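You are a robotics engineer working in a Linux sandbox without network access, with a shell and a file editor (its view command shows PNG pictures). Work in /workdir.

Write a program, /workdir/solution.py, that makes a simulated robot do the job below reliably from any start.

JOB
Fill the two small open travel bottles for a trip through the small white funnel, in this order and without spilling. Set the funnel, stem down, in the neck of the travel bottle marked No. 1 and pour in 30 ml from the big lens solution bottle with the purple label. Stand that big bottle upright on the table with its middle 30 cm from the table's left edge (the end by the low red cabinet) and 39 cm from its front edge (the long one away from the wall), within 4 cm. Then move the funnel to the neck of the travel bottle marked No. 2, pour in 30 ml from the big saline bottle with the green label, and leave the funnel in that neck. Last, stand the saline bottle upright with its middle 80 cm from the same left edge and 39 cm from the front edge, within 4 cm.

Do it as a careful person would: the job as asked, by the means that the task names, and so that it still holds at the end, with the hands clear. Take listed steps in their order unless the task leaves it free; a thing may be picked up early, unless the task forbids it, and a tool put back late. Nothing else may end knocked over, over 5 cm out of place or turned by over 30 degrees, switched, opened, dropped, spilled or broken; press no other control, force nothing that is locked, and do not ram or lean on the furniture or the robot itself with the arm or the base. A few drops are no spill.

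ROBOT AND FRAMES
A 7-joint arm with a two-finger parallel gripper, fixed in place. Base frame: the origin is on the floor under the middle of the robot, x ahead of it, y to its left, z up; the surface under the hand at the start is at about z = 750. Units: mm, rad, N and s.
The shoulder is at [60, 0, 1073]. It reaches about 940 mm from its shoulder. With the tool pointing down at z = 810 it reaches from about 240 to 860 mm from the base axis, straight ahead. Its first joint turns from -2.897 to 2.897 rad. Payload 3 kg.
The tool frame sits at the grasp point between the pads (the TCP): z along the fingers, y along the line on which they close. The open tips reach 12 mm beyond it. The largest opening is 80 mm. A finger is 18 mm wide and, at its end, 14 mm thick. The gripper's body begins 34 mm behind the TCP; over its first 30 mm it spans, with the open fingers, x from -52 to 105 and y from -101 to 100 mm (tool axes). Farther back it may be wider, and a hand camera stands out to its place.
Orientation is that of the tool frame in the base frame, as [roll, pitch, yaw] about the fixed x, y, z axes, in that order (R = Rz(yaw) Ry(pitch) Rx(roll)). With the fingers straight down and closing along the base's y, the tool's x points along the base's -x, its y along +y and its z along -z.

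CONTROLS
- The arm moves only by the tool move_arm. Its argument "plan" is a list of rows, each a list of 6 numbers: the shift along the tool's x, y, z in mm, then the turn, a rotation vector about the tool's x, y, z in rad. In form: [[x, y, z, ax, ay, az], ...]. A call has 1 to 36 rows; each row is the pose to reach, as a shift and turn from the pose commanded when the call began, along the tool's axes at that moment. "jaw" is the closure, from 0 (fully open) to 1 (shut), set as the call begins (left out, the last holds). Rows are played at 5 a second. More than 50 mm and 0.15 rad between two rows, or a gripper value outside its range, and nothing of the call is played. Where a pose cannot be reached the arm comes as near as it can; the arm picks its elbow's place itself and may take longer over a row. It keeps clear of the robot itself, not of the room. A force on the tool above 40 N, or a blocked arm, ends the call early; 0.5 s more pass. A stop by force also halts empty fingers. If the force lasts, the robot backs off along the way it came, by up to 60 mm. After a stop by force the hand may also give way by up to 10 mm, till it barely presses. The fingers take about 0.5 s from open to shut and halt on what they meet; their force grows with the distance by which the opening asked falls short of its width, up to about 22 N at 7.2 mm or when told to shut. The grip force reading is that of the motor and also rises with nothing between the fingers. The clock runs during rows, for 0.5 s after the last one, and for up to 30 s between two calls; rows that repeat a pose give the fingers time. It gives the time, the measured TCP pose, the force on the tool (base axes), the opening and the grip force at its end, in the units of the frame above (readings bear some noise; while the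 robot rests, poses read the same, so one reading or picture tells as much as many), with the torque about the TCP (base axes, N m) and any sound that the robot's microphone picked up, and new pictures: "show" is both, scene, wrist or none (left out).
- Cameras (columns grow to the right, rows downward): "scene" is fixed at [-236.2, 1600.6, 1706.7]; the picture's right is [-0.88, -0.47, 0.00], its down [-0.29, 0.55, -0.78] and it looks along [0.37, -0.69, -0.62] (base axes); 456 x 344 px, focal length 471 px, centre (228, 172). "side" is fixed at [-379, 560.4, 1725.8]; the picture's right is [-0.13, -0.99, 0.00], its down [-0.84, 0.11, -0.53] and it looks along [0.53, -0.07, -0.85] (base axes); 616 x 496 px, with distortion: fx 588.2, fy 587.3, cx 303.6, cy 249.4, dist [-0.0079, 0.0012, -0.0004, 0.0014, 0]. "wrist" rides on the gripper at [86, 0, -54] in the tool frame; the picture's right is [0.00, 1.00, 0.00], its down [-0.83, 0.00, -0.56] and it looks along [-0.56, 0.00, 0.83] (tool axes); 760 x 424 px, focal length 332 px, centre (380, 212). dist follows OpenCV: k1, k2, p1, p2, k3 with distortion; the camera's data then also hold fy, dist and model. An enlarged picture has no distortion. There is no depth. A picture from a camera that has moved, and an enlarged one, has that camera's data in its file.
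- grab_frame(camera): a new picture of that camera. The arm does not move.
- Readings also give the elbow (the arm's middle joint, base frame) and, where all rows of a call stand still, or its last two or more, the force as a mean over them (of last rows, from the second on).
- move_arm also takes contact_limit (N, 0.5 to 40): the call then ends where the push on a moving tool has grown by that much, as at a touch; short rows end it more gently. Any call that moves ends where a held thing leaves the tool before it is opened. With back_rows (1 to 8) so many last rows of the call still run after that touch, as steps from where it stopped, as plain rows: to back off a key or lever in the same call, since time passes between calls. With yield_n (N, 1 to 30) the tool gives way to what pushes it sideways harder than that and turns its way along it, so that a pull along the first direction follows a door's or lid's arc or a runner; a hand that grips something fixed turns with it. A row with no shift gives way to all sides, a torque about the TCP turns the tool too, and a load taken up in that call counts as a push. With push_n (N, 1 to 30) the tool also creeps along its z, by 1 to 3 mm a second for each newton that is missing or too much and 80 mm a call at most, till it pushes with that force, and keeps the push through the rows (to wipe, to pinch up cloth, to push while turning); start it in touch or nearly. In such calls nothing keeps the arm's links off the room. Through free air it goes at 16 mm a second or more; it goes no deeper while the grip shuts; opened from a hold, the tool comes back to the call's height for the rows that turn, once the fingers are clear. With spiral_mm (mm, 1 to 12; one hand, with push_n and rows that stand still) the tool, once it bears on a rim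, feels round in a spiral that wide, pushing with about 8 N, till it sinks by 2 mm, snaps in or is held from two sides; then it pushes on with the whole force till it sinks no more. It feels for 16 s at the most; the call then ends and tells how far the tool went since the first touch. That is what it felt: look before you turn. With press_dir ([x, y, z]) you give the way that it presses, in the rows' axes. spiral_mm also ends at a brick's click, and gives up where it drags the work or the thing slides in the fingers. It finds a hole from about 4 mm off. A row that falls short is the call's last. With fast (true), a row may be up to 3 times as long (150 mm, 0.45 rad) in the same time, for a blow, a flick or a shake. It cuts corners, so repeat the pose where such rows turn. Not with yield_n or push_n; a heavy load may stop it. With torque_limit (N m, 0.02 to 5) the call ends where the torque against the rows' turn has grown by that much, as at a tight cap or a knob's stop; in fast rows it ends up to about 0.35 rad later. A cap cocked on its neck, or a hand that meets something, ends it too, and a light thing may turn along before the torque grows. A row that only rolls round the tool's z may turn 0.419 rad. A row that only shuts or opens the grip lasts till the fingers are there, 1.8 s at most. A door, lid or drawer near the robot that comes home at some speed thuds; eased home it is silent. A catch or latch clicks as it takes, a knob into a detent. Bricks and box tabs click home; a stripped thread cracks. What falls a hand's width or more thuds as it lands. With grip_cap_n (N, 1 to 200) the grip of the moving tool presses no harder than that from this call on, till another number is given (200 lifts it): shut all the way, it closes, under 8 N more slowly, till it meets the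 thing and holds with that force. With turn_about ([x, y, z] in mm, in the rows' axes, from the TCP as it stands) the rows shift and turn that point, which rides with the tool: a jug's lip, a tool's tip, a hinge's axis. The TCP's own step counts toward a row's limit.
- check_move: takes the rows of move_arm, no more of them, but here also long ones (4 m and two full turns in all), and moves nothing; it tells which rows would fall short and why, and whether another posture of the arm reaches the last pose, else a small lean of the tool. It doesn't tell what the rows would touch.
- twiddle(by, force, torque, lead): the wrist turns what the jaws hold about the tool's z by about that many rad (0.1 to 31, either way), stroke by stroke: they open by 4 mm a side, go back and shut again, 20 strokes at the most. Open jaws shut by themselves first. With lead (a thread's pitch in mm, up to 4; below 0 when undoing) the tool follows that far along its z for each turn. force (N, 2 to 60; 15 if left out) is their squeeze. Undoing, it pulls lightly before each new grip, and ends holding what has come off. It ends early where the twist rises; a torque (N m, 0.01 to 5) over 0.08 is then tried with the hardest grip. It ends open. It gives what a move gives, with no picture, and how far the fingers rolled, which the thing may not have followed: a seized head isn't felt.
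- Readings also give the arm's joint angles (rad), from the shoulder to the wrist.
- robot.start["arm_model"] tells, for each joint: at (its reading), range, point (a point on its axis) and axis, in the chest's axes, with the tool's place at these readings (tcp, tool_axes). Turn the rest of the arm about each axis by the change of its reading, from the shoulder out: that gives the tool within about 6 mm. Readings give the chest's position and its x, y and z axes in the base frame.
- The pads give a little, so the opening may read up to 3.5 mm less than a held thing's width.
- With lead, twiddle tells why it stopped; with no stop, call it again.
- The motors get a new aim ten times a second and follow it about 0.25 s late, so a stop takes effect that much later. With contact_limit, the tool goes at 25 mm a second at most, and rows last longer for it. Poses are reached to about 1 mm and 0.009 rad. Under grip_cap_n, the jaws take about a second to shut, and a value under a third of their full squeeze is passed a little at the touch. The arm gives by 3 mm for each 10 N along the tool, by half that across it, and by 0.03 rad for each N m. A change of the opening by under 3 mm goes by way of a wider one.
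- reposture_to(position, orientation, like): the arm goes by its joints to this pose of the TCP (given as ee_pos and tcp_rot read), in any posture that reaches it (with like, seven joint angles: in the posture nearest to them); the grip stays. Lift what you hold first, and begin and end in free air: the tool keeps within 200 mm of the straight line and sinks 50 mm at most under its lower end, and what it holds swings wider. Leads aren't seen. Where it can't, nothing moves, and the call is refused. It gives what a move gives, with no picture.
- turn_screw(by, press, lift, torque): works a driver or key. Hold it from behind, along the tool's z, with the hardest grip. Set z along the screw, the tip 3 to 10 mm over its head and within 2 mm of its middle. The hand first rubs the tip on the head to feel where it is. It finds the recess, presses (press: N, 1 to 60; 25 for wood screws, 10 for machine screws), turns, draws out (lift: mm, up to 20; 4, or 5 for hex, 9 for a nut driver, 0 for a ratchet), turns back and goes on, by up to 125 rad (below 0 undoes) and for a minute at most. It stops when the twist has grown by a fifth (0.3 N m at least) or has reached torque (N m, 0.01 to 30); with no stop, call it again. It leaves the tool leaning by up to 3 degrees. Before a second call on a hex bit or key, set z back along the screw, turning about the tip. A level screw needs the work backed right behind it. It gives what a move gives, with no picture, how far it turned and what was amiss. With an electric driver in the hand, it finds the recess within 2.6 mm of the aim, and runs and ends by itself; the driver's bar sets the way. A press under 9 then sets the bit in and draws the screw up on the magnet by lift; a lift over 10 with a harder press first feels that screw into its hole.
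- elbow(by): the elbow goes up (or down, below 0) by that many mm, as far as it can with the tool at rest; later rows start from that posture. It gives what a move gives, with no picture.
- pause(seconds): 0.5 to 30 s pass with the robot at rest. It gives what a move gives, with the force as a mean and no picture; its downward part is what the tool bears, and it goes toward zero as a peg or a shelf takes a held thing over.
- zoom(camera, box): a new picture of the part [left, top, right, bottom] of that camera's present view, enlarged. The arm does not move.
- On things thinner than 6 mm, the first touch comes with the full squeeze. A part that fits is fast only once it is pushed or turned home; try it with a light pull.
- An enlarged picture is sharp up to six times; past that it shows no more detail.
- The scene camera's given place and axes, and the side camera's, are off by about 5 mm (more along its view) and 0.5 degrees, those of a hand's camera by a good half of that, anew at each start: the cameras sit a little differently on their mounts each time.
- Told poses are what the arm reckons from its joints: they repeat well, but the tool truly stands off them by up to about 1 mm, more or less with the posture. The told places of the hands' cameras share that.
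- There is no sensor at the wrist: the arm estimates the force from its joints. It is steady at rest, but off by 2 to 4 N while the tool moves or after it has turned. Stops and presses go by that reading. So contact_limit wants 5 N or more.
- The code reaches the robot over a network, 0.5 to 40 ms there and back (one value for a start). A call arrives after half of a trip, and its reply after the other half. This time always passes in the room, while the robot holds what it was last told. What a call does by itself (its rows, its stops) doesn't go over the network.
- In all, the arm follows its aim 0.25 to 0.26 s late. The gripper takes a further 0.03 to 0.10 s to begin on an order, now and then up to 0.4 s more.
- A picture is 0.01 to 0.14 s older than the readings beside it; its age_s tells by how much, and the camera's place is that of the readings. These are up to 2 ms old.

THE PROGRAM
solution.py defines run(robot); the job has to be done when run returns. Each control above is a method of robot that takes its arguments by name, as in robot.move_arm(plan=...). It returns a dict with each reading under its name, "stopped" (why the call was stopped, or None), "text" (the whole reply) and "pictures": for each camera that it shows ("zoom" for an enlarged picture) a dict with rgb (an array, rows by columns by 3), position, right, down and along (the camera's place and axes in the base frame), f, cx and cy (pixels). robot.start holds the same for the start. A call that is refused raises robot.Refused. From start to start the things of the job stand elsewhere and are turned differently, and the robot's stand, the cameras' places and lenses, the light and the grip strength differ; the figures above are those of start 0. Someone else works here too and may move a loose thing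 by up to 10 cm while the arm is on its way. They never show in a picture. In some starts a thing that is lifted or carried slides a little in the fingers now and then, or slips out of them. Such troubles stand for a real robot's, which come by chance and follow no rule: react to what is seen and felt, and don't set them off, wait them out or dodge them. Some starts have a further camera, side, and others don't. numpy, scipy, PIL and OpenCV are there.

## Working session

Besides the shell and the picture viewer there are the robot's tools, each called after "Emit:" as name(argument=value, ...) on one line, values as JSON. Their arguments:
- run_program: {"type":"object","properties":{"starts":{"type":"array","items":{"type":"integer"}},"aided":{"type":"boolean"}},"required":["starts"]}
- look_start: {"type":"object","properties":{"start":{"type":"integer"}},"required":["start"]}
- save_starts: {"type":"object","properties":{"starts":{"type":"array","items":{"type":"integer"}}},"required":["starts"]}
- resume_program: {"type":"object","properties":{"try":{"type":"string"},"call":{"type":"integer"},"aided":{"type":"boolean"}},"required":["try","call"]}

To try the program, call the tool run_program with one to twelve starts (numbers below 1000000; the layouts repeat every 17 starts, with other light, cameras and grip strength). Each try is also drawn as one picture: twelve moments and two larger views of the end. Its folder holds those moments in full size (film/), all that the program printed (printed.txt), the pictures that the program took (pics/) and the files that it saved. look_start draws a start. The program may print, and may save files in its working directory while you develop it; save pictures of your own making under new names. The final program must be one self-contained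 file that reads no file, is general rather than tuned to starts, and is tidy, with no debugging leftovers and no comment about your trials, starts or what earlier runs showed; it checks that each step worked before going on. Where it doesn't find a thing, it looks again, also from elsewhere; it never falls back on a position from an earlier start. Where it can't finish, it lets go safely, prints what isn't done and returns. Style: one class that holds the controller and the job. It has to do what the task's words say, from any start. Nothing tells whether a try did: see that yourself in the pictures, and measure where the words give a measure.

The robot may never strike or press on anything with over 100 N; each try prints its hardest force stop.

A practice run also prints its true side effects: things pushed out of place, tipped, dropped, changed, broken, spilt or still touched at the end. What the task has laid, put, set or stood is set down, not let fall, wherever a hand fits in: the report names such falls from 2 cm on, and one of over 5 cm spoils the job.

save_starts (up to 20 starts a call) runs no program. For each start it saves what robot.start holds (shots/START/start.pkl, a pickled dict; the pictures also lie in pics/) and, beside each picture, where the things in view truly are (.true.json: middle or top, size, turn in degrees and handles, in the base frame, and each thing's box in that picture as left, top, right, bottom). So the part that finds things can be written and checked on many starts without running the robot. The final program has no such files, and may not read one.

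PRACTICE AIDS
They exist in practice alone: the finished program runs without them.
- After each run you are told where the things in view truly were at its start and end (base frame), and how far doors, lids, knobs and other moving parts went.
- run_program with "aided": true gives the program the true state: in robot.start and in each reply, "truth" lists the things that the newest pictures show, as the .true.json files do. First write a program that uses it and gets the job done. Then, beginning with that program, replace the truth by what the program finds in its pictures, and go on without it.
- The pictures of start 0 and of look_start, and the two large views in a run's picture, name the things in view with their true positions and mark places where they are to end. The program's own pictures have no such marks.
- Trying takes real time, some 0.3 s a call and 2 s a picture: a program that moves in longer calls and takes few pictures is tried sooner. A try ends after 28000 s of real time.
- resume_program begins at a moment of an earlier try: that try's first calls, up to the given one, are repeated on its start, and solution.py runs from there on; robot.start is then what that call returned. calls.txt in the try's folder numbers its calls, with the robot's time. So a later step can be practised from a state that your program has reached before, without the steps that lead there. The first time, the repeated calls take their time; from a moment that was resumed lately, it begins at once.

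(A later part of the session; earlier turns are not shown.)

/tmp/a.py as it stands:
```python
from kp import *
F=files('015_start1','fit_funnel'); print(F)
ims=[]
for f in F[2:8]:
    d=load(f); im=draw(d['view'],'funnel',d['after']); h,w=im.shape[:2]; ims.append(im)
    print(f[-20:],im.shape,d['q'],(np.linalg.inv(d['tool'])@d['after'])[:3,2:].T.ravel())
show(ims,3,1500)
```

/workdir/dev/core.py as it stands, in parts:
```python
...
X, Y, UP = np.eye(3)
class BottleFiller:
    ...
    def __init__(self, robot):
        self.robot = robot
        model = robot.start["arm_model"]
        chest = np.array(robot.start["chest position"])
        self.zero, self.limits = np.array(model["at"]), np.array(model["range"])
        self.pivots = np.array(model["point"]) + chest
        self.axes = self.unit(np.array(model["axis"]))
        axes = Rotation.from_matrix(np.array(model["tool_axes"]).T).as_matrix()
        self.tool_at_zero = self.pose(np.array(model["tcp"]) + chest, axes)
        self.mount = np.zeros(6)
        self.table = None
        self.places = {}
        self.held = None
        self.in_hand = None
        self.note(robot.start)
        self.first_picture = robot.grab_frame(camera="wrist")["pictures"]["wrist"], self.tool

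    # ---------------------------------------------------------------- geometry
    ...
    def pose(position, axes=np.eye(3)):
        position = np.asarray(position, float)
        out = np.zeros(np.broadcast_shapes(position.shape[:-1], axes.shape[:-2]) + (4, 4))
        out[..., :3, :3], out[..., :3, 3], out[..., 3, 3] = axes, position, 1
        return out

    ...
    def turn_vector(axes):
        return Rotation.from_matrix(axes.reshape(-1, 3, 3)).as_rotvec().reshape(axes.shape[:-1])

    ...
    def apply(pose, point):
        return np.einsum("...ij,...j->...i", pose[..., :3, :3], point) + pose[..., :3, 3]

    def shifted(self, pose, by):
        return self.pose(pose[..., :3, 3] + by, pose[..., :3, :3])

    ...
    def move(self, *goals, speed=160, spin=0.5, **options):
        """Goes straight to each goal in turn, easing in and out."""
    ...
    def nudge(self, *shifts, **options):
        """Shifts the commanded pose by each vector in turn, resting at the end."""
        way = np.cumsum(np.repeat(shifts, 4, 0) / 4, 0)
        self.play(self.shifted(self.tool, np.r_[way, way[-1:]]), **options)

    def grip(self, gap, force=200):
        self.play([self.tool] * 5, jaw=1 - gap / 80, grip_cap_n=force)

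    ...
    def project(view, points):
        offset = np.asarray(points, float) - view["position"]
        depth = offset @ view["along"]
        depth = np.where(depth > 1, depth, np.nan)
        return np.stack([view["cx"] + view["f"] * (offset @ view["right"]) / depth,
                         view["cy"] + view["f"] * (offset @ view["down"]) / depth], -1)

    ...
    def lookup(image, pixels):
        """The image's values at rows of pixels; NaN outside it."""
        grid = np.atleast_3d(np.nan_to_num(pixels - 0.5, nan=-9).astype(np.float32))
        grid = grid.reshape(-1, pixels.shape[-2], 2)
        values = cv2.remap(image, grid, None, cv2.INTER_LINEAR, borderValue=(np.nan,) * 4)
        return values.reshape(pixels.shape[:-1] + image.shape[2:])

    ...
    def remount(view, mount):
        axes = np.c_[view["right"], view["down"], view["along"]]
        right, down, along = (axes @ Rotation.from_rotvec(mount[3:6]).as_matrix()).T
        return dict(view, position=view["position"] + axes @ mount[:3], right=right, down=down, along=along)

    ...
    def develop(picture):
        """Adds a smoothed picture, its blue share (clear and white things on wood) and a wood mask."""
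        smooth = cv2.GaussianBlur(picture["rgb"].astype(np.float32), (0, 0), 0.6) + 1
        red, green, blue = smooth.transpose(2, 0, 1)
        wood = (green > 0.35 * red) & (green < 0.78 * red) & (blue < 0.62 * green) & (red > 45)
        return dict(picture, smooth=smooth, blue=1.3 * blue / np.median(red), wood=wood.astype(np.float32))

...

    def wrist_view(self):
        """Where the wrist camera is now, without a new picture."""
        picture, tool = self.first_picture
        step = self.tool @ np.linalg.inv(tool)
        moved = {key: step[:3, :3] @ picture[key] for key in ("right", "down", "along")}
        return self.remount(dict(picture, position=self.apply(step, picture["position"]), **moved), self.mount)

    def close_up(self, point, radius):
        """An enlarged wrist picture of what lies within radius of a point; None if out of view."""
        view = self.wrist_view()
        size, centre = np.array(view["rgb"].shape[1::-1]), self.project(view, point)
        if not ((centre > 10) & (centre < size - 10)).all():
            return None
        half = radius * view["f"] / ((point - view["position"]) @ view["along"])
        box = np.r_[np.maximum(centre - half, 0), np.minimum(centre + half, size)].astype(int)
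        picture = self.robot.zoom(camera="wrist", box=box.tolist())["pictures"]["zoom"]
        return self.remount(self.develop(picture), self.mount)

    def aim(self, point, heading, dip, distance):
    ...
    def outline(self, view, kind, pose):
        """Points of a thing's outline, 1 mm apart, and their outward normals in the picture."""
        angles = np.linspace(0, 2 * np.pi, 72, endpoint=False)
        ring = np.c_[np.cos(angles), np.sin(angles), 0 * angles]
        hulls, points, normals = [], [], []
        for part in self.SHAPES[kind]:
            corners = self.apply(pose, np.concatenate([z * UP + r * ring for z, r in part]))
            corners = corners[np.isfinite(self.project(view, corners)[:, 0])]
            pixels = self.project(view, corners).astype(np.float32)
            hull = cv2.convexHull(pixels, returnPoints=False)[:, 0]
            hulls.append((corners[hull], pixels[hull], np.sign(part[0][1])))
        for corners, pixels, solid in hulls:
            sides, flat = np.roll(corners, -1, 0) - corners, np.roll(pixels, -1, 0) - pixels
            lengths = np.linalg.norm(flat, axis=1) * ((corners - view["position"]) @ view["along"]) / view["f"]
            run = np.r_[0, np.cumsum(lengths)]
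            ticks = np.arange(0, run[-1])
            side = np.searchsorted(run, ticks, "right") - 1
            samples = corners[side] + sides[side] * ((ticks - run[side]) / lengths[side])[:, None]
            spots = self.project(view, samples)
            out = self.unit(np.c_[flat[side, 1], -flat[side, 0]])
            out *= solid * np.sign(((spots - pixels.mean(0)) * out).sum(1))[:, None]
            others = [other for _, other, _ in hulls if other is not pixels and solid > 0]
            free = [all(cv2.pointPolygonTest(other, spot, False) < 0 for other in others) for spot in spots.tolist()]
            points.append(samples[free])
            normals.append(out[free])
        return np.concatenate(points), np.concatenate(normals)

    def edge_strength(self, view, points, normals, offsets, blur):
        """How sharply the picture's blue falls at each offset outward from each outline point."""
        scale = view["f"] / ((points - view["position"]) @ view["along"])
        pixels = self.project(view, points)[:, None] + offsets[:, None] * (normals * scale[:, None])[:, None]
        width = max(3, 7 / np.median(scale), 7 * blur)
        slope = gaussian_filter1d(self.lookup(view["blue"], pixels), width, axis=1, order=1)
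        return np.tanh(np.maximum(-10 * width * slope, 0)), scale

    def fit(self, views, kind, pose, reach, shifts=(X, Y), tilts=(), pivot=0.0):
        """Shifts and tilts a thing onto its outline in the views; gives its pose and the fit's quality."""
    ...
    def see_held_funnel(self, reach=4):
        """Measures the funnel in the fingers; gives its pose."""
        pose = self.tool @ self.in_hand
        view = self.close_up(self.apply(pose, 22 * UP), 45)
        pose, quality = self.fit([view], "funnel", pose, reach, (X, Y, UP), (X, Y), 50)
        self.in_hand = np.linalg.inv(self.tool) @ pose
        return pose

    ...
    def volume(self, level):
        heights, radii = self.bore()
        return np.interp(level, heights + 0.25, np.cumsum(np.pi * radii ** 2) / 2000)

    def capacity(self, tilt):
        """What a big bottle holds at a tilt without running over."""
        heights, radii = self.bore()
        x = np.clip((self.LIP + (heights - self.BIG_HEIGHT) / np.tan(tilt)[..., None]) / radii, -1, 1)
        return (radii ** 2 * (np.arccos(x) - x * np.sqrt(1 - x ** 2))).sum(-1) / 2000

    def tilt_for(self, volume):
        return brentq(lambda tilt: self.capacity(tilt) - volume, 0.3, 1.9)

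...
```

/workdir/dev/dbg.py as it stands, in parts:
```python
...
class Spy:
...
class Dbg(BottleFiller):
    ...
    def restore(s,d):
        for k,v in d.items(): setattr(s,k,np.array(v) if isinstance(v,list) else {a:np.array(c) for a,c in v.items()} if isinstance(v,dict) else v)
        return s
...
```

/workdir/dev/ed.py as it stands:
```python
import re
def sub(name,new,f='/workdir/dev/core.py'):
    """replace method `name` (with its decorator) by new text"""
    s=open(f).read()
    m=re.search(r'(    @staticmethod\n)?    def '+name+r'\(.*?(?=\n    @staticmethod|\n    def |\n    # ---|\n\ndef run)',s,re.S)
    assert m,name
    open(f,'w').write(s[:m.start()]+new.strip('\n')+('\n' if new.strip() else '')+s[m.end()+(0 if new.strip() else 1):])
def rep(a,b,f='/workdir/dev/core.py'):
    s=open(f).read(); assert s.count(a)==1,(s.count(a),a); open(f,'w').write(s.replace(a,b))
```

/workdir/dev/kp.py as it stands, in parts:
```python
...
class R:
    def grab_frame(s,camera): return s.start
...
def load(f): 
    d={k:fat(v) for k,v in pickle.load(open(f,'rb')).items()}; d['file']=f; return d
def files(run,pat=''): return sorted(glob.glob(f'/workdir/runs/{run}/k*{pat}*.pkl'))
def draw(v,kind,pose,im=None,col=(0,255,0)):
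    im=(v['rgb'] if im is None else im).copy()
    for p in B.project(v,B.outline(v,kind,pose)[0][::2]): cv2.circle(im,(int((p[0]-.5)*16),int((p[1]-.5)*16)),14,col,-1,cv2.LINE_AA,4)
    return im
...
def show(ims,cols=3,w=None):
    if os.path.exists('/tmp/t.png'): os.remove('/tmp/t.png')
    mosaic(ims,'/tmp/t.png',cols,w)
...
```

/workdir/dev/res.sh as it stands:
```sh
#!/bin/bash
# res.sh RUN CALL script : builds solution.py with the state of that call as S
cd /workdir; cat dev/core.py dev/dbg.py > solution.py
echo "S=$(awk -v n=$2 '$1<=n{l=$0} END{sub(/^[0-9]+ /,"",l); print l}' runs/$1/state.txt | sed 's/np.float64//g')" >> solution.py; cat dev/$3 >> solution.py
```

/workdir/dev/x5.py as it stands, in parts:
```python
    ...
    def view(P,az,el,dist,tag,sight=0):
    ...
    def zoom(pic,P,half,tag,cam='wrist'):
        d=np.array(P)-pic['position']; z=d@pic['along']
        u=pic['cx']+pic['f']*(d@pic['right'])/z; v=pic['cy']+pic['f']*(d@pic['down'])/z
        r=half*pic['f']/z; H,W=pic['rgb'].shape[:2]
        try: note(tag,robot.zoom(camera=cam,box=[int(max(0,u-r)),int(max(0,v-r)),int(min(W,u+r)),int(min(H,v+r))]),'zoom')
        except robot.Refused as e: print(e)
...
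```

```bash
cd /workdir/dev; echo $PYTHONPATH; cat > /workdir/dev/py <<'E'
#!/bin/bash
# run stdin as a script inside dev
cd /workdir/dev; cat > _t.py; python _t.py "$@"
E
chmod +x py; ./py < /tmp/a.py
```

```text
['/workdir/runs/015_start1/k010_fit_funnel.pkl', '/workdir/runs/015_start1/k011_fit_funnel.pkl', '/workdir/runs/015_start1/k013_fit_funnel.pkl', '/workdir/runs/015_start1/k014_fit_funnel.pkl', '/workdir/runs/015_start1/k015_fit_funnel.pkl', '/workdir/runs/015_start1/k016_fit_funnel.pkl', '/workdir/runs/015_start1/k017_fit_funnel.pkl', '/workdir/runs/015_start1/k018_fit_funnel.pkl', '/workdir/runs/015_start1/k019_fit_funnel.pkl']
/k013_fit_funnel.pkl (424, 760, 3) 0.8194185025457825 [-0.01 -0.   -1.   -0.49  0.45 54.73]
/k014_fit_funnel.pkl (424, 760, 3) 0.8127655475267342 [-0.   -0.   -1.   -0.9   0.27 54.85]
/k015_fit_funnel.pkl (424, 760, 3) 0.7904619163722841 [-0.02 -0.   -1.    0.5   0.37 54.89]
/k016_fit_funnel.pkl (424, 760, 3) 0.769456896515523 [-0.01 -0.   -1.   -0.91  0.37 55.14]
/k017_fit_funnel.pkl (424, 760, 3) 0.7838460174979458 [-0.03 -0.   -1.    0.99 -0.01 54.78]
/k018_fit_funnel.pkl (424, 760, 3) 0.5192189245527886 [ 0.09  0.   -1.   -7.13 -0.06 57.07]
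```

View /tmp/t.png

```text
read_image /tmp/t.png failed: ret.returncode=1, ret.stderr=b'convert: the picture is 4500x1672 pixels; each side may be at most 4096\n'
```

```bash
cd /workdir/dev; cat mos.py; sed -i 's/show(ims,3,1500)/ims=[i[:,170:590] for i in ims]; show(ims,3)/' /tmp/a.py; ./py < /tmp/a.py >/dev/null
```

```text
from PIL import Image, ImageDraw
import sys,os
def mosaic(files,out,cols=2,w=None,label=True):
    ims=[Image.open(f).convert('RGB') if isinstance(f,str) else Image.fromarray(f) for f in files]
    if w: ims=[i.resize((w,int(i.size[1]*w/i.size[0])),Image.LANCZOS) for i in ims]
    W=max(i.size[0] for i in ims);H=max(i.size[1] for i in ims)
    rows=(len(ims)+cols-1)//cols
    M=Image.new('RGB',(W*cols,H*rows)); d=ImageDraw.Draw(M)
    for k,i in enumerate(ims):
        M.paste(i,((k%cols)*W,(k//cols)*H))
        if label and isinstance(files[k],str): d.text(((k%cols)*W+3,(k//cols)*H+3),os.path.basename(files[k]),fill=(0,255,0))
    M.save(out)
if __name__=='__main__':
    mosaic(sys.argv[3:],'/tmp/t.png',int(sys.argv[1]),int(sys.argv[2]) or None)
```

View /tmp/t.png

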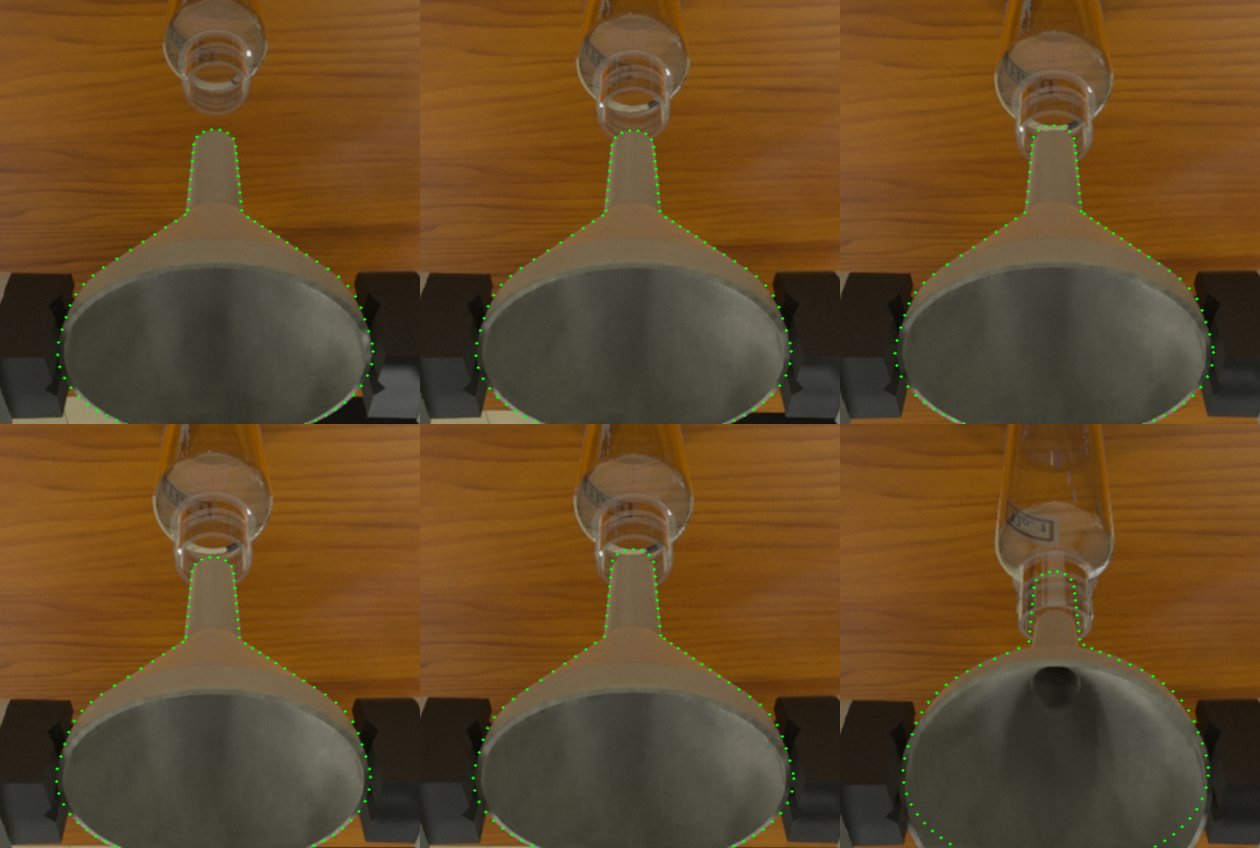

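```bash
cd /workdir; cat dev/x5.py | head -50; grep -n "^4[0-2] " runs/008_start0/state.txt | cut -c1-100; sed -n 38,43p runs/008_start0/calls.txt | cut -c1-150
```

```text
def run(robot):
    b=B(robot); b.verbose=False
    log=[]; T={}
    def note(tag,r,cam):
        log.append(dict(tag=tag,cam=cam,truth=r.get('truth'),pos=list(map(float,r['pictures'][cam]['position'])),f=float(r['pictures'][cam]['f']),cx=float(r['pictures'][cam]['cx'])))
    th=robot.start['truth']
    tb=[t for t in th if t['name']=='table'][0]; a0=np.radians(tb['yaw']); U=np.array([np.cos(a0),np.sin(a0),0]); V=np.array([-U[1],U[0],0])
    O=np.array(tb['top'])-470*U-450*V
    cur=[0.,0.]
    def Rof(az,tilt):
        return Rot.from_euler('z',az).as_matrix()@Rot.from_euler('y',tilt).as_matrix()@np.diag([-1.,1,-1])
    def view(P,az,el,dist,tag,sight=0):
        P=np.array(P,float); rad=np.arctan2(P[1],P[0]-60)
        az=rad+(az-rad+np.radians(125))%(2*np.pi)-np.radians(125)
        tilt=np.radians(el-55.8+sight); el=np.radians(el); R=Rof(az,tilt)
        p=P-dist*np.array([np.cos(az)*np.cos(el),np.sin(az)*np.cos(el),-np.sin(el)])-R@[86,0,-54]
        p[2]=max(p[2],955)
        n=int(max(2,np.linalg.norm(p-b.p)/45+1,np.hypot(az-cur[0],tilt-cur[1])/0.14+1))
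        r=b.path([(b.p+(p-b.p)*s,Rof(cur[0]+(az-cur[0])*s,cur[1]+(tilt-cur[1])*s)) for s in np.arange(1,n+1)/n]+[(p,R)],show='wrist')
        cur[:]=az,tilt
        if 'wrist' not in r['pictures']: r=robot.grab_frame(camera='wrist')
        note(tag,r,'wrist'); return r
    def zoom(pic,P,half,tag,cam='wrist'):
        d=np.array(P)-pic['position']; z=d@pic['along']
        u=pic['cx']+pic['f']*(d@pic['right'])/z; v=pic['cy']+pic['f']*(d@pic['down'])/z
        r=half*pic['f']/z; H,W=pic['rgb'].shape[:2]
        try: note(tag,robot.zoom(camera=cam,box=[int(max(0,u-r)),int(max(0,v-r)),int(min(W,u+r)),int(min(H,v+r))]),'zoom')
        except robot.Refused as e: print(e)
    for (u,v,az,el,d) in [(880,270,20,60,430),(600,270,0,50,430),(560,250,90,75,450),(250,200,150,58,480),(560,270,185,50,430),(620,280,250,80,400)]:
        r=view(O+u*U+v*V,a0+np.radians(az),el,d,'over')
    names=['small funnel','travel bottle','lens solution bottle','saline bottle']
    seen=[t for l in log for t in l['truth'] if t['name'] in names]
    obj=[]
    for t in seen[::-1]:
        if not any(o['name']==t['name'] and np.linalg.norm(np.subtract(o['centre'],t['centre']))<30 for o in obj): obj.append(t)
    tr=[o['centre'] for o in obj if o['name']=='travel bottle']
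    mid=np.mean(tr,0)
    for az in (200,110,20,-25):
        r=view(mid,a0+np.radians(az),48,290,'near',8)
        for o in obj:
            if o['name']=='travel bottle' or (az==110 and 'funnel' in o['name']): zoom(r['pictures']['wrist'],o['centre'],48,o['name'])
    for o in obj:
        if o['name'] in names[2:]:
            r=view(o['centre'],a0+np.radians(90),50,300,'near',5); zoom(r['pictures']['wrist'],o['centre'],90,o['name'])
    json.dump(log,open('log.json','w'))
38 66.0 s move_arm
39 72.5 s move_arm
40 73.6 s move_arm
41 73.6 s zoom
42 73.7 s zoom
43 75.7 s move_armgrep: runs/008_start0/state.txt: No such file or directory
```

```bash
cd /workdir/dev; ./py <<'E'
from kp import *
np.set_printoptions(precision=6)
s=pickle.load(open('/workdir/shots/1/start.pkl','rb')); print(s['ee_pos'],s['tcp_rot'],s['joint angles']); p=s['pictures']['wrist']; print(p['position'],p['right'],p['along'])
np.set_printoptions(precision=2)
def cam(v): return B.pose(v['position'],np.c_[v['right'],v['down'],v['along']])
C=[np.linalg.inv(d['tool'])@cam(d['view']) for d in map(load,files('015_start13','fit_'))]
C=np.array(C); print(len(C),C[:,:3,3].std(0),np.degrees(B.turn_vector(np.linalg.inv(C[0,:3,:3])@C[:,:3,:3])).std(0))
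# in-hand estimates of the big bottle
for run in ('015_start11','015_start13'):
  for f in files(run):
    if 'fit_big' in f or 'pour' in f:
        d=load(f)
        if 'pour' in f: print('   pour'); continue
        if d['held']:
            H=np.linalg.inv(cam(d['view']))@d['after']; H=C[0]@H
            print(d['n'],'q %.2f'%d['q'],'lean %.2f'%np.degrees(np.arccos(d['after'][2,2])),np.degrees(H[1:3,2]),B.apply(H,157*UP))
E
```

```text
[346.9, 335.1, 1135.4] [3.14, -0.001, -3.138] [0.834, -0.365, 0.024, 2.288, 0.01, 1.218, 0.85]
[ 260.6  334.9 1189.6] [-0.0031  1.      0.002 ] [ 0.5603  0.0034 -0.8282]
50 [0.17 0.18 0.2 ] [0.06 0.08 0.06]
68 q 0.74 lean 10.03 [0.18 0.57] [69.08  3.33  8.38]
71 q 0.78 lean 70.21 [0.02 0.77] [69.03  3.23  8.5 ]
   pour
79 q 0.74 lean 9.46 [0.21 0.57] [69.1   3.36  8.27]
83 q 0.76 lean 70.54 [-0.02 -0.68] [65.91  3.12  6.89]
   pour
91 q 0.85 lean 9.80 [ 0.09 -0.64] [65.95  3.21  6.91]
95 q 0.76 lean 72.55 [-0.06 -0.62] [65.91  3.11  6.94]
   pour
103 q 0.84 lean 9.77 [ 0.1  -0.54] [65.95  3.21  7.  ]
107 q 0.76 lean 73.16 [-0.03 -0.45] [65.9   3.13  7.14]
   pour
115 q 0.85 lean 8.93 [-0.   -0.89] [62.23  3.11  6.76]
165 q 0.89 lean 10.51 [-0.28  1.01] [68.98  2.81  8.85]
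168 q 0.73 lean 64.76 [-0.02  0.51] [63.06  3.07  8.41]
   pour
176 q 0.93 lean 10.07 [-0.09  0.9 ] [63.02  3.04  8.98]
180 q 0.73 lean 65.77 [0.03 0.16] [63.1   3.09  8.11]
   pour
188 q 0.94 lean 8.05 [-0.16 -1.39] [62.72  3.01  6.26]
192 q 0.71 lean 67.17 [ 0.07 -2.17] [60.19  3.16  5.31]
   pour
200 q 0.93 lean 10.33 [-0.1 -1.9] [60.24  3.05  5.62]
58 q 0.78 lean 9.98 [-0.02  0.37] [69.04  0.23  5.15]
61 q 0.76 lean 70.49 [-0.06  0.59] [68.91  0.25  5.41]
   pour
69 q 0.77 lean 9.59 [-0.08  0.6 ] [69.08  0.2   5.39]
73 q 0.74 lean 71.20 [-0.07  0.5 ] [68.94  0.26  5.35]
   pour
81 q 0.77 lean 9.56 [-0.01  0.49] [69.11  0.25  5.29]
85 q 0.75 lean 72.93 [0.01 0.65] [68.96  0.31  5.48]
   pour
93 q 0.76 lean 9.57 [-0.01  0.66] [69.07  0.25  5.44]
97 q 0.74 lean 72.90 [-0.02  0.58] [68.95  0.28  5.45]
   pour
105 q 0.76 lean 9.61 [0.   0.57] [69.04  0.25  5.34]
160 q 0.84 lean 10.18 [-0.21  0.66] [69.4   0.05  5.  ]
163 q 0.79 lean 64.76 [-0.    0.54] [69.33  0.11  4.86]
   pour
171 q 0.84 lean 9.61 [-0.21  0.64] [69.42  0.04  5.  ]
175 q 0.77 lean 66.47 [0.06 0.65] [69.32  0.19  4.96]
   pour
183 q 0.83 lean 9.72 [-0.16  0.5 ] [69.38  0.09  4.86]
```

```bash
cd /workdir/dev; cat > flow.py <<'E'
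from kp import *
import re
def data(runs):
    D=[]
    for run in runs:
        L=[]
        for f in files(run):
            if 'pour' in f: d=pickle.load(open(f,'rb')); L.append(['p',d])
            elif 'level' in f:
                d=pickle.load(open(f,'rb'))
                if d['bore']>20: L.append(['l',B.volume(d['r'][0])])
        for i,e in enumerate(L):
            if e[0]=='p' and i+1<len(L) and L[i+1][0]=='l': D.append(dict(run=run,held=e[1]['held'],rec=np.array(e[1]['record']),v0=L[i-1][1],v1=L[i+1][1]))
    return D
TH=np.radians(np.arange(50,100,.1)); CAP=B.capacity(TH)
def sim(d,k,p,off):
    t,a=d['rec'].T; left=d['v0']
    for c in np.interp(np.interp(np.arange(t[0],t[-1],.05),t,a)+np.radians(off),TH,CAP):
        left-=min(max(0,left-c),.05*k*max(0,left-c)**p)
    return d['v0']-left
E
./py <<'E'
from flow import *
D=data(['014_start0']+['015_start%d'%s for s in (2,5,13,11)])
D=[d for d in D if not d['run'].endswith('11')]
G=sorted({(d['run'],d['held']) for d in D})
for p in (1,1.5,2,2.5):
    f=lambda x:np.r_[[sim(d,np.exp(x[0]),p,x[1]+x[2+G.index((d['run'],d['held']))])-(d['v0']-d['v1']) for d in D],x[2:]*2]
    r=least_squares(f,np.r_[np.log(3/15**p),-1,np.zeros(len(G))],diff_step=1e-3)
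    print(p,'k %.4f'%np.exp(r.x[0]),r.x[1:],'rms %.2f'%r.fun[:len(D)].std())
    if p==1.5:
        for d,e in zip(D,r.fun): print(d['run'],d['held'][:4],'%.1f %.1f'%(d['v0'],d['v1']),'tilt %.2f wait %.1f'%(np.degrees(d['rec'][:,1].max()),d['rec'][6,0]-d['rec'][4,0]),'poured %.1f err %.1f'%(d['v0']-d['v1'],e),'eq tilt %.2f'%np.degrees(B.tilt_for(d['v1'])))
E
```

```text
1 k 0.2961 [-1.51 -0.29 -0.12 -0.04  0.07  0.04  0.35] rms 1.53
1.5 k 0.0761 [-1.36 -0.32 -0.1  -0.06  0.09  0.02  0.36] rms 1.50
015_start2 lens 286.8 272.1 tilt 81.00 wait 4.9 poured 14.7 err -1.6 eq tilt 79.29
015_start2 lens 272.1 263.0 tilt 81.89 wait 4.9 poured 9.1 err 1.7 eq tilt 79.97
015_start2 lens 263.0 255.2 tilt 82.64 wait 2.1 poured 7.8 err -0.1 eq tilt 80.56
015_start2 sali 348.4 333.5 tilt 75.87 wait 6.6 poured 15.0 err 0.6 eq tilt 74.13
015_start2 sali 333.5 324.0 tilt 76.82 wait 6.9 poured 9.4 err 2.1 eq tilt 75.04
015_start2 sali 324.0 313.9 tilt 77.32 wait 4.8 poured 10.2 err -3.0 eq tilt 75.94
015_start5 lens 288.0 274.1 tilt 80.84 wait 5.5 poured 13.9 err -0.1 eq tilt 79.13
015_start5 lens 274.1 261.0 tilt 81.95 wait 4.8 poured 13.2 err 0.6 eq tilt 80.13
015_start5 lens 261.0 258.0 tilt 81.90 wait 2.6 poured 2.9 err -0.9 eq tilt 80.35
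015_start5 sali 347.9 331.4 tilt 75.92 wait 6.6 poured 16.5 err 1.6 eq tilt 74.34
015_start5 sali 331.4 317.9 tilt 76.76 wait 6.8 poured 13.5 err -1.7 eq tilt 75.59
015_start13 lens 289.0 284.1 tilt 80.29 wait 7.0 poured 4.9 err 0.6 eq tilt 78.36
015_start13 lens 284.1 262.4 tilt 81.98 wait 6.9 poured 21.7 err -0.8 eq tilt 80.02
015_start13 lens 262.4 263.0 tilt 81.76 wait 6.1 poured -0.6 err 0.8 eq tilt 79.98
015_start13 lens 263.0 255.7 tilt 82.69 wait 2.9 poured 7.3 err -0.0 eq tilt 80.52
015_start13 sali 348.7 338.1 tilt 75.76 wait 6.9 poured 10.7 err 2.5 eq tilt 73.65
015_start13 sali 338.1 317.8 tilt 77.24 wait 7.1 poured 20.3 err -2.1 eq tilt 75.60
2 k 0.0162 [-1.18 -0.34 -0.08 -0.07  0.11 -0.    0.38] rms 1.47
2.5 k 0.0030 [-1.   -0.35 -0.06 -0.09  0.13 -0.02  0.39] rms 1.45
```

```bash
cd /workdir/dev; grep -E "truth (saline|lens)|fit big" ../runs/015_start3/log.txt | cut -c1-150 | (head -8; echo ...; tail -4); ./py <<'E'
from kp import *
F=files('015_start3','fit_big'); d=load(F[-1]); v=d['view']
b=np.clip(v['blue']*200,0,255).astype(np.uint8)
show([draw(v,'big',d['after'],draw(v,'big',d['before'],col=(255,0,0))),np.dstack([b]*3)],2)
E
```

```text
[14 22s] fit big 6 q 0.69 moved [ 1.4 -0.3  0. ] tilt 0.0 | err [ 0.6 -0.1 -1.1] 0
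[14 22s] fit big 6 q 0.56 moved [-0.9 -0.5  0. ] tilt 0.0 | err [-0.4  0.2 -1.1] 0
[57 87s] fit big 1 q 0.73 moved [ 1.6 -0.9  0. ] tilt 0.0 | err [ 1.2 -0.7 -1.1] 0
[59 90s] fit big 1 q 0.68 moved [-0.2 -0.1  0. ] tilt 0.0 | err [ 0.9 -0.9 -1.1] 0
[65 104s]   truth lens solution bottle [-81. 697. 965.] yaw -26.0 tilt 10
[65 104s] fit big 1 q 0.84 moved [0.3 0.4 0.7] tilt 9.7 | err [ 1.2  0.2 -1.7] 10
[68 114s]   truth lens solution bottle [105. 675. 869.] yaw -7.0 tilt 70
[68 114s] fit big 1 q 0.78 moved [-0.7 -0.5 -0.6] tilt 70.2 | err [ 1.2 -0.4 -1.3] 70
...
```

View /tmp/t.png

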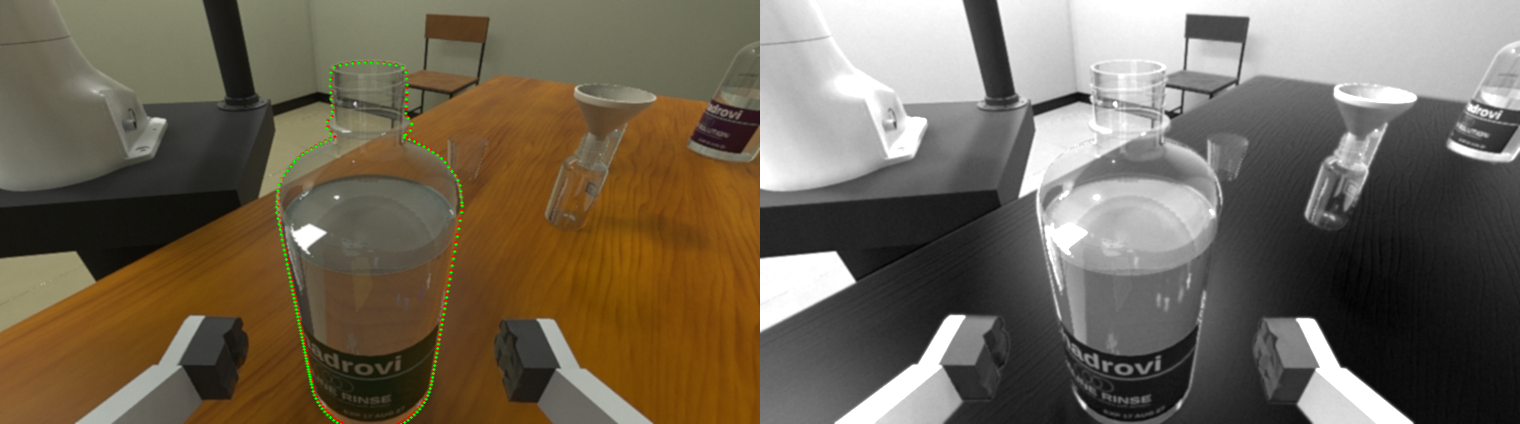

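```bash
cd /workdir; grep -B8 -m1 Traceback runs/015_start3/log.txt | cut -c1-170; grep "truth saline" runs/015_start3/log.txt | head
```

```text
[189 340s] best grasp the saline bottle 151 feasible 84 min 0.41
[189 340s] best pour from the saline bottle 546 feasible 546 min 0.06
[189 340s] best pour from the saline bottle 546 feasible 277 min 0.08
[189 340s] best stand the saline bottle at its place 1140 feasible 297 min 1.32
[191 349s]   truth waste beaker [841. 381. 797.] yaw -45.0 tilt 0
[191 349s]   truth kitchen scale [837. 123. 759.] yaw -45.0 tilt 0
[191 349s] fit big 1 q 0.47 moved [-1.1  1.   0. ] tilt 0.0 | err [-0.5  0.9 -1.1] 0
[193 352s] fit big 1 q 0.39 moved [ 1.  -0.3  0. ] tilt 0.0 | err [ 0.5  0.6 -1.1] 0
[193 352s] Traceback (most recent call last):
```

```bash
cd /workdir; for d in runs/01[45]_start* runs/007_start* runs/008*; do [ -f $d/log.txt ] || continue; echo "== $d"; grep "  truth" $d/log.txt | grep -v -E "funnel|waste|scale" | awk '{k=$4 $5; if (c[k]++<1) print}' | cut -c1-110; done 2>/dev/null | head -70; ls runs/015_start11; cat runs/015_start11/printed.txt | head
```

```text
== runs/014_start0
[10 21s]   truth microfibre cloth [697. 283. 753.] yaw None tilt None
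[69 118s]   truth lens solution bottle [ 37. 732. 963.] yaw 132.0 tilt 10
[247 440s]   truth saline bottle [592. 443. 964.] yaw 28.0 tilt 10
== runs/014_start13
== runs/015_start1
[6 6s]   truth dosing cup [184. 467. 771.] yaw -45.0 tilt 0
[12 18s]   truth microfibre cloth [697. 284. 753.] yaw None tilt None
[56 89s]   truth travel bottle [276. 607. 791.] yaw -78.0 tilt 11
== runs/015_start11
[3 5s]   truth microfibre cloth [697. 284. 753.] yaw None tilt None
[6 10s]   truth dosing cup [184. 467. 771.] yaw -45.0 tilt 0
[68 115s]   truth lens solution bottle [-76. 752. 965.] yaw 130.0 tilt 10
[165 337s]   truth saline bottle [499. 534. 964.] yaw 170.0 tilt 10
== runs/015_start13
[3 4s]   truth microfibre cloth [ 643. -342.  753.] yaw None tilt None
[16 31s]   truth lens case [ 851. -275.  768.] yaw -90.0 tilt 0
[58 92s]   truth lens solution bottle [568. 377. 964.] yaw -2.0 tilt 10
[113 248s]   truth artificial flower pot [974. 544. 848.] yaw -90.0 tilt 0
[160 322s]   truth saline bottle [ 653. -224.  964.] yaw 48.0 tilt 10
== runs/015_start2
[3 2s]   truth microfibre cloth [732. 248. 753.] yaw None tilt None
[65 100s]   truth lens solution bottle [131. 698. 963.] yaw 39.0 tilt 10
[150 286s]   truth saline bottle [652. 302. 963.] yaw 38.0 tilt 10
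[150 286s]   truth lens case [825. 437. 768.] yaw -45.0 tilt 0
== runs/015_start3
[3 3s]   truth dosing cup [184. 467. 771.] yaw -45.0 tilt 0
[3 3s]   truth microfibre cloth [697. 283. 753.] yaw None tilt None
[65 104s]   truth lens solution bottle [-81. 697. 965.] yaw -26.0 tilt 10
== runs/015_start5
[3 4s]   truth microfibre cloth [ 643. -392.  753.] yaw None tilt None
[73 119s]   truth lens solution bottle [427. 330. 965.] yaw 68.0 tilt 10
[116 240s]   truth artificial flower pot [974. 494. 848.] yaw -90.0 tilt 0
[131 264s]   truth lens case [ 839. -325.  768.] yaw -90.0 tilt 0
[158 306s]   truth saline bottle [ 636. -254.  963.] yaw -103.0 tilt 10
== runs/008_start0
[12 23s]   truth microfibre cloth [697. 283. 753.] yaw None tilt None
[12 23s]   truth travel bottle cap [634. 639. 761.] yaw -45.0 tilt 0
[12 23s]   truth lens case cap [790. 433. 783.] yaw -45.0 tilt 0
[14 27s]   truth lens solution bottle flip lid [478. 794. 771.] yaw None tilt None
[14 27s]   truth saline bottle flip lid [422. 850. 771.] yaw None tilt None
== runs/008_start13
[4 9s]   truth saline bottle flip lid [886. 279. 771.] yaw None tilt None
[4 9s]   truth lens solution bottle flip lid [886. 200. 771.] yaw None tilt None
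calls.txt
film
film.png
k001_over.pkl
k002_fit_small.pkl
k003_fit_small.pkl
k004_fit_small.pkl
k005_fit_small.pkl
k006_fit_small.pkl
k007_fit_small.pkl
k008_fit_funnel.pkl
k009_fit_funnel.pkl
k010_fit_small.pkl
k011_fit_funnel.pkl
k012_fit_funnel.pkl
k013_fit_funnel.pkl
k014_fit_funnel.pkl
k015_fit_funnel.pkl
k016_fit_funnel.pkl
k017_fit_funnel.pkl
k018_fit_big.pkl
k019_fit_big.pkl
k020_fit_big.pkl
k021_level.pkl
k022_fit_big.pkl
k023_pour.pkl
k024_fit_big.pkl
k025_level.pkl
k026_fit_small.pkl
k027_level.pkl
k028_fit_big.pkl
k029_pour.pkl
k030_fit_big.pkl
k031_level.pkl
k032_fit_small.pkl
k033_level.pkl
k034_fit_big.pkl
k035_pour.pkl
k036_fit_big.pkl
k037_level.pkl
k038_fit_small.pkl
k039_level.pkl
k040_fit_big.pkl
k041_pour.pkl
k042_fit_big.pkl
k043_level.pkl
k044_fit_small.pkl
k045_level.pkl
k046_fit_big.pkl
k047_fit_funnel.pkl
k048_fit_small.pkl
k049_fit_funnel.pkl
k050_fit_small.pkl
k051_fit_funnel.pkl
k052_fit_funnel.pkl
k053_fit_funnel.pkl
k054_fit_funnel.pkl
k055_fit_funnel.pkl
k056_fit_big.pkl
k057_fit_big.pkl
k058_fit_big.pkl
k059_level.pkl
k060_fit_big.pkl
k061_pour.pkl
k062_fit_big.pkl
k063_level.pkl
k064_fit_small.pkl
k065_level.pkl
k066_fit_big.pkl
k067_pour.pkl
k068_fit_big.pkl
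k069_level.pkl
k070_fit_small.pkl
k071_level.pkl
k072_fit_big.pkl
k073_pour.pkl
k074_fit_big.pkl
k075_level.pkl
k076_fit_small.pkl
k077_level.pkl
k078_fit_big.pkl
log.txt
pics
printed.txt
solution.py
state.txt
```

```bash
cd /workdir/dev
./py <<'E'
from ed import *
rep('''        self.first_picture = robot.grab_frame(camera="wrist")["pictures"]["wrist"], self.tool
''','''        self.lens = robot.grab_frame(camera="wrist")["pictures"]["wrist"]
        self.camera = np.linalg.inv(self.tool) @ self.camera_pose(self.lens)
''')
sub('snap','''
    def camera_pose(self, view):
        axes = Rotation.from_matrix(np.c_[view["right"], view["down"], view["along"]])
        return self.pose(view["position"], axes.as_matrix())

    def take_in(self, picture):
        """Develops a wrist picture, whose camera tells the tool's pose more finely than the readings do."""
        self.tool = self.camera_pose(picture) @ np.linalg.inv(self.camera)
        return self.remount(self.develop(picture), self.mount)

    def snap(self):
        return self.take_in(self.robot.grab_frame(camera="wrist")["pictures"]["wrist"])
''')
sub('wrist_view','''
    def wrist_view(self):
        """Where the wrist camera is now, without a new picture."""
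        right, down, along, position = (self.tool @ self.camera)[:3].T
        return self.remount(dict(self.lens, position=position, right=right, down=down, along=along), self.mount)
''')
rep('''        picture = self.robot.zoom(camera="wrist", box=box.tolist())["pictures"]["zoom"]
        return self.remount(self.develop(picture), self.mount)
''','''        return self.take_in(self.robot.zoom(camera="wrist", box=box.tolist())["pictures"]["zoom"])
''')
E
cat > e5.py <<'E'
def run(robot):
    spy=Spy(robot); s=Dbg(spy).restore(S); name='travel bottle No. 1'
    s.grip(0,force=FORCE); s.see_held_funnel()
    mouth=s.places[name]+79.5*UP+np.array([-.2,-.3,-.2]); hover=s.tool
    for off,depth in (((2.2,2.2),3),((-2.2,-2.2),3),((2.2,-2.2),4),((2.2,2.2),5),((-2.2,-2.2),6)):
        s.move(s.pose(mouth+(*off,12),(s.tool@s.in_hand)[:3,:3])@np.linalg.inv(s.in_hand),speed=60)
        s.nudge(-9*UP); s.snap(); f0=np.array(s.reply['force']); z=(s.tool@s.in_hand)[:3,3]-mouth
        s.nudge((-depth-z[2])*UP); s.snap()
        print('off',z,'depth',depth,'tip',(s.tool@s.in_hand)[:3,3]-mouth,'dF',s.reply['force']-f0,[(t['name'][:8],t.get('tilt')) for t in spy.last if t['name'] in('small funnel','travel bottle')])
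        s.nudge(28*UP); h=s.in_hand; s.see_held_funnel(); print('   in hand moved',s.in_hand[:3,3]-h[:3,3])
FORCE=200
E
./res.sh 015_start1 45 e5.py; sed -n 44,46p ../runs/015_start1/calls.txt
```

```text
44 76.8 s move_arm
45 76.8 s zoom
46 78.2 s move_arm
```

Emit:
resume_program(try="015_start1", call=45, aided=true)

```text
start 1: the program ran to its end; ended at 109 s after 38 calls; force stops 0; side effects: funnel is still touched; picture: runs/016_start1/film.png
truly, at the start (base frame, mm): small funnel middle [184.0, 467.0, 782.0], turned -45.0 degrees; travel bottle middle [281.0, 612.0, 790.0], turned -79.0 degrees; lens solution bottle middle [104.0, 765.0, 828.0], turned 132.0 degrees; table top [343.0, 739.0, 750.0], turned -45.0 degrees; travel bottle middle [418.0, 497.0, 790.0], turned 115.0 degrees; saline bottle middle [490.0, 336.0, 828.0], turned -127.0 degrees
truly, at the end (base frame, mm): small funnel middle [278.0, 611.0, 880.0], turned -45.0 degrees; travel bottle middle [281.0, 613.0, 790.0], turned -79.0 degrees; lens solution bottle middle [104.0, 765.0, 828.0], turned 132.0 degrees; table top [343.0, 739.0, 750.0], turned -45.0 degrees; travel bottle middle [418.0, 497.0, 790.0], turned 115.0 degrees; saline bottle middle [490.0, 336.0, 828.0], turned -127.0 degrees; lens solution bottle flip lid middle [486.0, 841.0, 771.0], turned to -0.0 degrees (shut 0.0, open 150.0); lens solution bottle cap middle [487.0, 841.0, 759.0], turned -45.0 degrees; saline bottle flip lid middle [431.0, 897.0, 771.0], turned to -0.0 degrees (shut 0.0, open 150.0); saline bottle cap middle [430.0, 897.0, 759.0], turned -45.0 degrees; travel bottle cap middle [586.0, 742.0, 761.0], turned -45.0 degrees; travel bottle cap middle [642.0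, 685.0, 761.0], turned -45.0 degrees
truly, parts that move: saline bottle flip lid turns from 0 (shut) to 150 (open) degrees: -0 at the start, -0 to -0 on the way, -0 at the end; lens solution bottle flip lid turns from 0 (shut) to 150 (open) degrees: -0 at the start, -0 to -0 on the way, -0 at the end
off [2.6 2.4 2.8] depth 3 tip [ 2.8  2.5 -0.8] dF [ 0.6 -1.   4.2] [('small fu', 0), ('travel b', 0), ('travel b', 0)]
   in hand moved [ 0.1 -0.  -0.1]
off [-2.2 -1.2  3.1] depth 3 tip [-1.8 -1.1 -0.4] dF [-1.8  1.9  2.7] [('small fu', 0), ('travel b', 0), ('travel b', 0)]
   in hand moved [ 0.1  0.  -0. ]
off [ 2.3 -1.8  2.9] depth 4 tip [ 2.6 -1.7 -0.6] dF [ 1.4 -2.3  4.5] [('small fu', 0), ('travel b', 0), ('travel b', 0)]
   in hand moved [ 0. -0. -0.]
off [2.3 2.  2.6] depth 5 tip [ 3.1  3.3 -0.7] dF [-1.3  0.1  5.5] [('small fu', 0), ('travel b', 1), ('travel b', 0)]
   in hand moved [-0.1  0.  -0. ]
off [-2.5 -1.7  3.5] depth 6 tip [-1.8 -0.3 -1. ] dF [-0.3  1.9  7.2] [('small fu', 2), ('travel b', 1), ('travel b', 0)]
   in hand moved [-1.9 -0.1  0.1]
```

```bash
cd /workdir/dev
./py <<'E'
from kp import *
rng=np.random.default_rng(0)
import collections
runs=['014_start0']+['015_start%d'%s for s in (2,3,5,11,13)]
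for kind in ('big','small','funnel'):
    true=[];dec=[]
    for run in runs:
        for f in files(run,'fit_'+kind):
            d=pickle.load(open(f,'rb'))
            if d['held'] and (B.KINDS[d['held']]==kind): continue
            if kind=='small' and d['n']<60 and not d['held']: continue
            d=load(f); v=d['view']; P=B.pose(d['after'][:3,3])
            args=((X,Y,UP),(X,Y),56) if kind=='funnel' else ()
            def two(p):
                r=[B.fit([v],kind,p,reach,*args) for reach in (6,20)]
                return max(r,key=lambda e:e[1]-.03*(e is r[1]))
            o,q=two(P); true.append((q,np.linalg.norm(o[:3,3]-P[:3,3]),bool(d['held'])))
            for dist in (10,16,24,32,45):
                a=rng.uniform(0,6.28); o,q=two(B.shifted(P,dist*np.array([np.cos(a),np.sin(a),0])))
                dec.append((dist,q,np.linalg.norm(B.apply(o,50*UP)-B.apply(d['after'],50*UP))))
    true=np.array(true);dec=np.array(dec)
    print(kind,len(true),'true q',np.sort(true[:,0])[:12],'max err',true[:,1].max())
    for dist in (10,16,24,32,45):
        e=dec[dec[:,0]==dist]; bad=e[e[:,2]>3]; print('  ',dist,'recovered',(e[:,2]<=3).sum(),'wrong',len(bad),np.sort(bad[:,1])[::-1][:6],bad[np.argsort(-bad[:,1])[:3],2])
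E
```

```text
big 35 true q [0.39 0.47 0.5  0.51 0.51 0.55 0.57 0.57 0.57 0.58 0.59 0.62] max err 0.11999219631195114
   10 recovered 35 wrong 0 [] []
   16 recovered 34 wrong 1 [0.25] [34.45]
   24 recovered 31 wrong 4 [0.32 0.27 0.22 0.21] [ 7.49  4.27 26.49]
   32 recovered 15 wrong 20 [0.33 0.28 0.28 0.28 0.28 0.27] [ 9.42 20.65 13.84]
   45 recovered 0 wrong 35 [0.27 0.27 0.27 0.27 0.25 0.24] [29.55 24.15 30.1 ]
small 47 true q [0.39 0.39 0.41 0.46 0.46 0.47 0.49 0.49 0.51 0.51 0.51 0.51] max err 2.3319898016565923
   10 recovered 43 wrong 4 [0.37 0.36 0.34 0.25] [9.88 9.31 5.69]
   16 recovered 20 wrong 27 [0.38 0.36 0.36 0.36 0.36 0.35] [10.69  8.99  8.85]
   24 recovered 17 wrong 30 [0.38 0.37 0.37 0.35 0.34 0.34] [7.4  9.9  8.56]
   32 recovered 5 wrong 42 [0.38 0.36 0.35 0.33 0.26 0.25] [4.61 4.17 4.1 ]
   45 recovered 0 wrong 47 [0.26 0.25 0.24 0.23 0.21 0.2 ] [71.1  35.49 66.59]Traceback (most recent call last):
  File "/workdir/dev/_t.py", line 19, in <module>
    a=rng.uniform(0,6.28); o,q=two(B.shifted(P,dist*np.array([np.cos(a),np.sin(a),0])))
                               ~~~^^^^^^^^^^^^^^^^^^^^^^^^^^^^^^^^^^^^^^^^^^^^^^^^^^^^^
  File "/workdir/dev/_t.py", line 15, in two
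    r=[B.fit([v],kind,p,reach,*args) for reach in (6,20)]
       ~~~~~^^^^^^^^^^^^^^^^^^^^^^^^
  File "/workdir/dev/core.py", line 584, in fit
    points, normals = self.outline(view, kind, pose)
                      ~~~~~~~~~~~~^^^^^^^^^^^^^^^^^^
  File "/workdir/dev/core.py", line 546, in outline
    hull = cv2.convexHull(pixels, returnPoints=False)[:, 0]
           ~~~~~~~~~~~~~~~~~~~~~~~~~~~~~~~~~~~~~~~~~~^^^^^^
TypeError: 'NoneType' object is not subscriptable
```

```bash
cd /workdir/dev; ./py <<'E'
from ed import *
rep('''            corners = corners[np.isfinite(self.project(view, corners)[:, 0])]
            pixels = self.project(view, corners).astype(np.float32)
''','''            corners += np.maximum(0, 5 - (corners - view["position"]) @ view["along"])[:, None] * view["along"]
            pixels = self.project(view, corners).astype(np.float32)
''')
E
./py <<'E'
from kp import *
rng=np.random.default_rng(0)
runs=['014_start0']+['015_start%d'%s for s in (2,3,5,11,13)]
def quals(v,kind,pose):
    P,N=B.outline(v,kind,pose); off=np.arange(-3.5,3.5,.1)
    s,scale=B.edge_strength(v,P,N,off,.1); ok=np.isfinite(s).all(1); 
    if ok.sum()<30: return [0]*6
    s,P,N,scale=s[ok],P[ok],N[ok],scale[ok]
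    c=s[:,31:40].max(1); w=np.nan_to_num(B.lookup(v['wood'],B.project(v,P)+2.5*N*scale[:,None]))+1e-6
    pk=(c>=s[:,35:].max(1)-1e-6)&(c>.1)
    return [s[:,35].mean(),(c>.1).mean(),(c>.2).mean(),w@(c>.1)/w.sum(),w@(c>.2)/w.sum(),w@pk/w.sum()]
for kind in ('big','small','funnel'):
    true=[];dec=[]
    for run in runs:
        for f in files(run,'fit_'+kind):
            d=pickle.load(open(f,'rb'))
            if d['held'] and (B.KINDS[d['held']]==kind): continue
            if kind=='small' and d['n']<60 and not d['held']: continue
            d=load(f); v=d['view']; P=B.pose(d['after'][:3,3])
            args=((X,Y,UP),(X,Y),56) if kind=='funnel' else ()
            true.append(quals(v,kind,d['after']))
            for dist in (10,14,20,28,36,45):
              for reach in (6,20):
                a=rng.uniform(0,6.28); o,q=B.fit([v],kind,B.shifted(P,dist*np.array([np.cos(a),np.sin(a),0])),reach,*args)
                if np.linalg.norm(B.apply(o,50*UP)-B.apply(d['after'],50*UP))>3.5: dec.append(quals(v,kind,o))
    true=np.array(true);dec=np.array(dec); print(kind,len(true),len(dec))
    for k in range(6): print('  ',k,np.sort(true[:,k])[:4],np.sort(dec[:,k])[::-1][:4])
E
```

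```text
big 35 244
   0 [0.39 0.47 0.5  0.51] [0.38 0.38 0.36 0.32]
   1 [0.76 0.84 0.85 0.85] [0.83 0.73 0.72 0.69]
   2 [0.7  0.8  0.82 0.83] [0.72 0.65 0.59 0.59]
   3 [0.82 0.82 0.85 0.88] [0.89 0.86 0.82 0.8 ]
   4 [0.78 0.8  0.83 0.85] [0.83 0.78 0.74 0.7 ]
   5 [0.49 0.57 0.6  0.61] [0.77 0.68 0.68 0.67]
small 47 438
   0 [0.37 0.39 0.41 0.44] [0.39 0.39 0.39 0.39]
   1 [0.75 0.76 0.77 0.77] [0.76 0.75 0.74 0.73]
   2 [0.7  0.72 0.72 0.74] [0.71 0.7  0.7  0.68]
   3 [0.76 0.81 0.82 0.85] [0.96 0.9  0.9  0.89]
   4 [0.74 0.76 0.77 0.77] [0.92 0.86 0.86 0.85]
   5 [0.54 0.63 0.65 0.65] [0.73 0.71 0.7  0.7 ]
funnel 24 212
   0 [0.8  0.8  0.81 0.81] [0.67 0.64 0.62 0.55]
   1 [0.89 0.91 0.91 0.91] [0.85 0.83 0.79 0.7 ]
   2 [0.86 0.86 0.88 0.89] [0.8  0.79 0.74 0.62]
   3 [0.93 0.93 0.97 0.98] [0.96 0.95 0.93 0.91]
   4 [0.89 0.89 0.95 0.96] [0.95 0.94 0.91 0.89]
   5 [0.69 0.7  0.72 0.75] [0.83 0.78 0.77 0.76]
```

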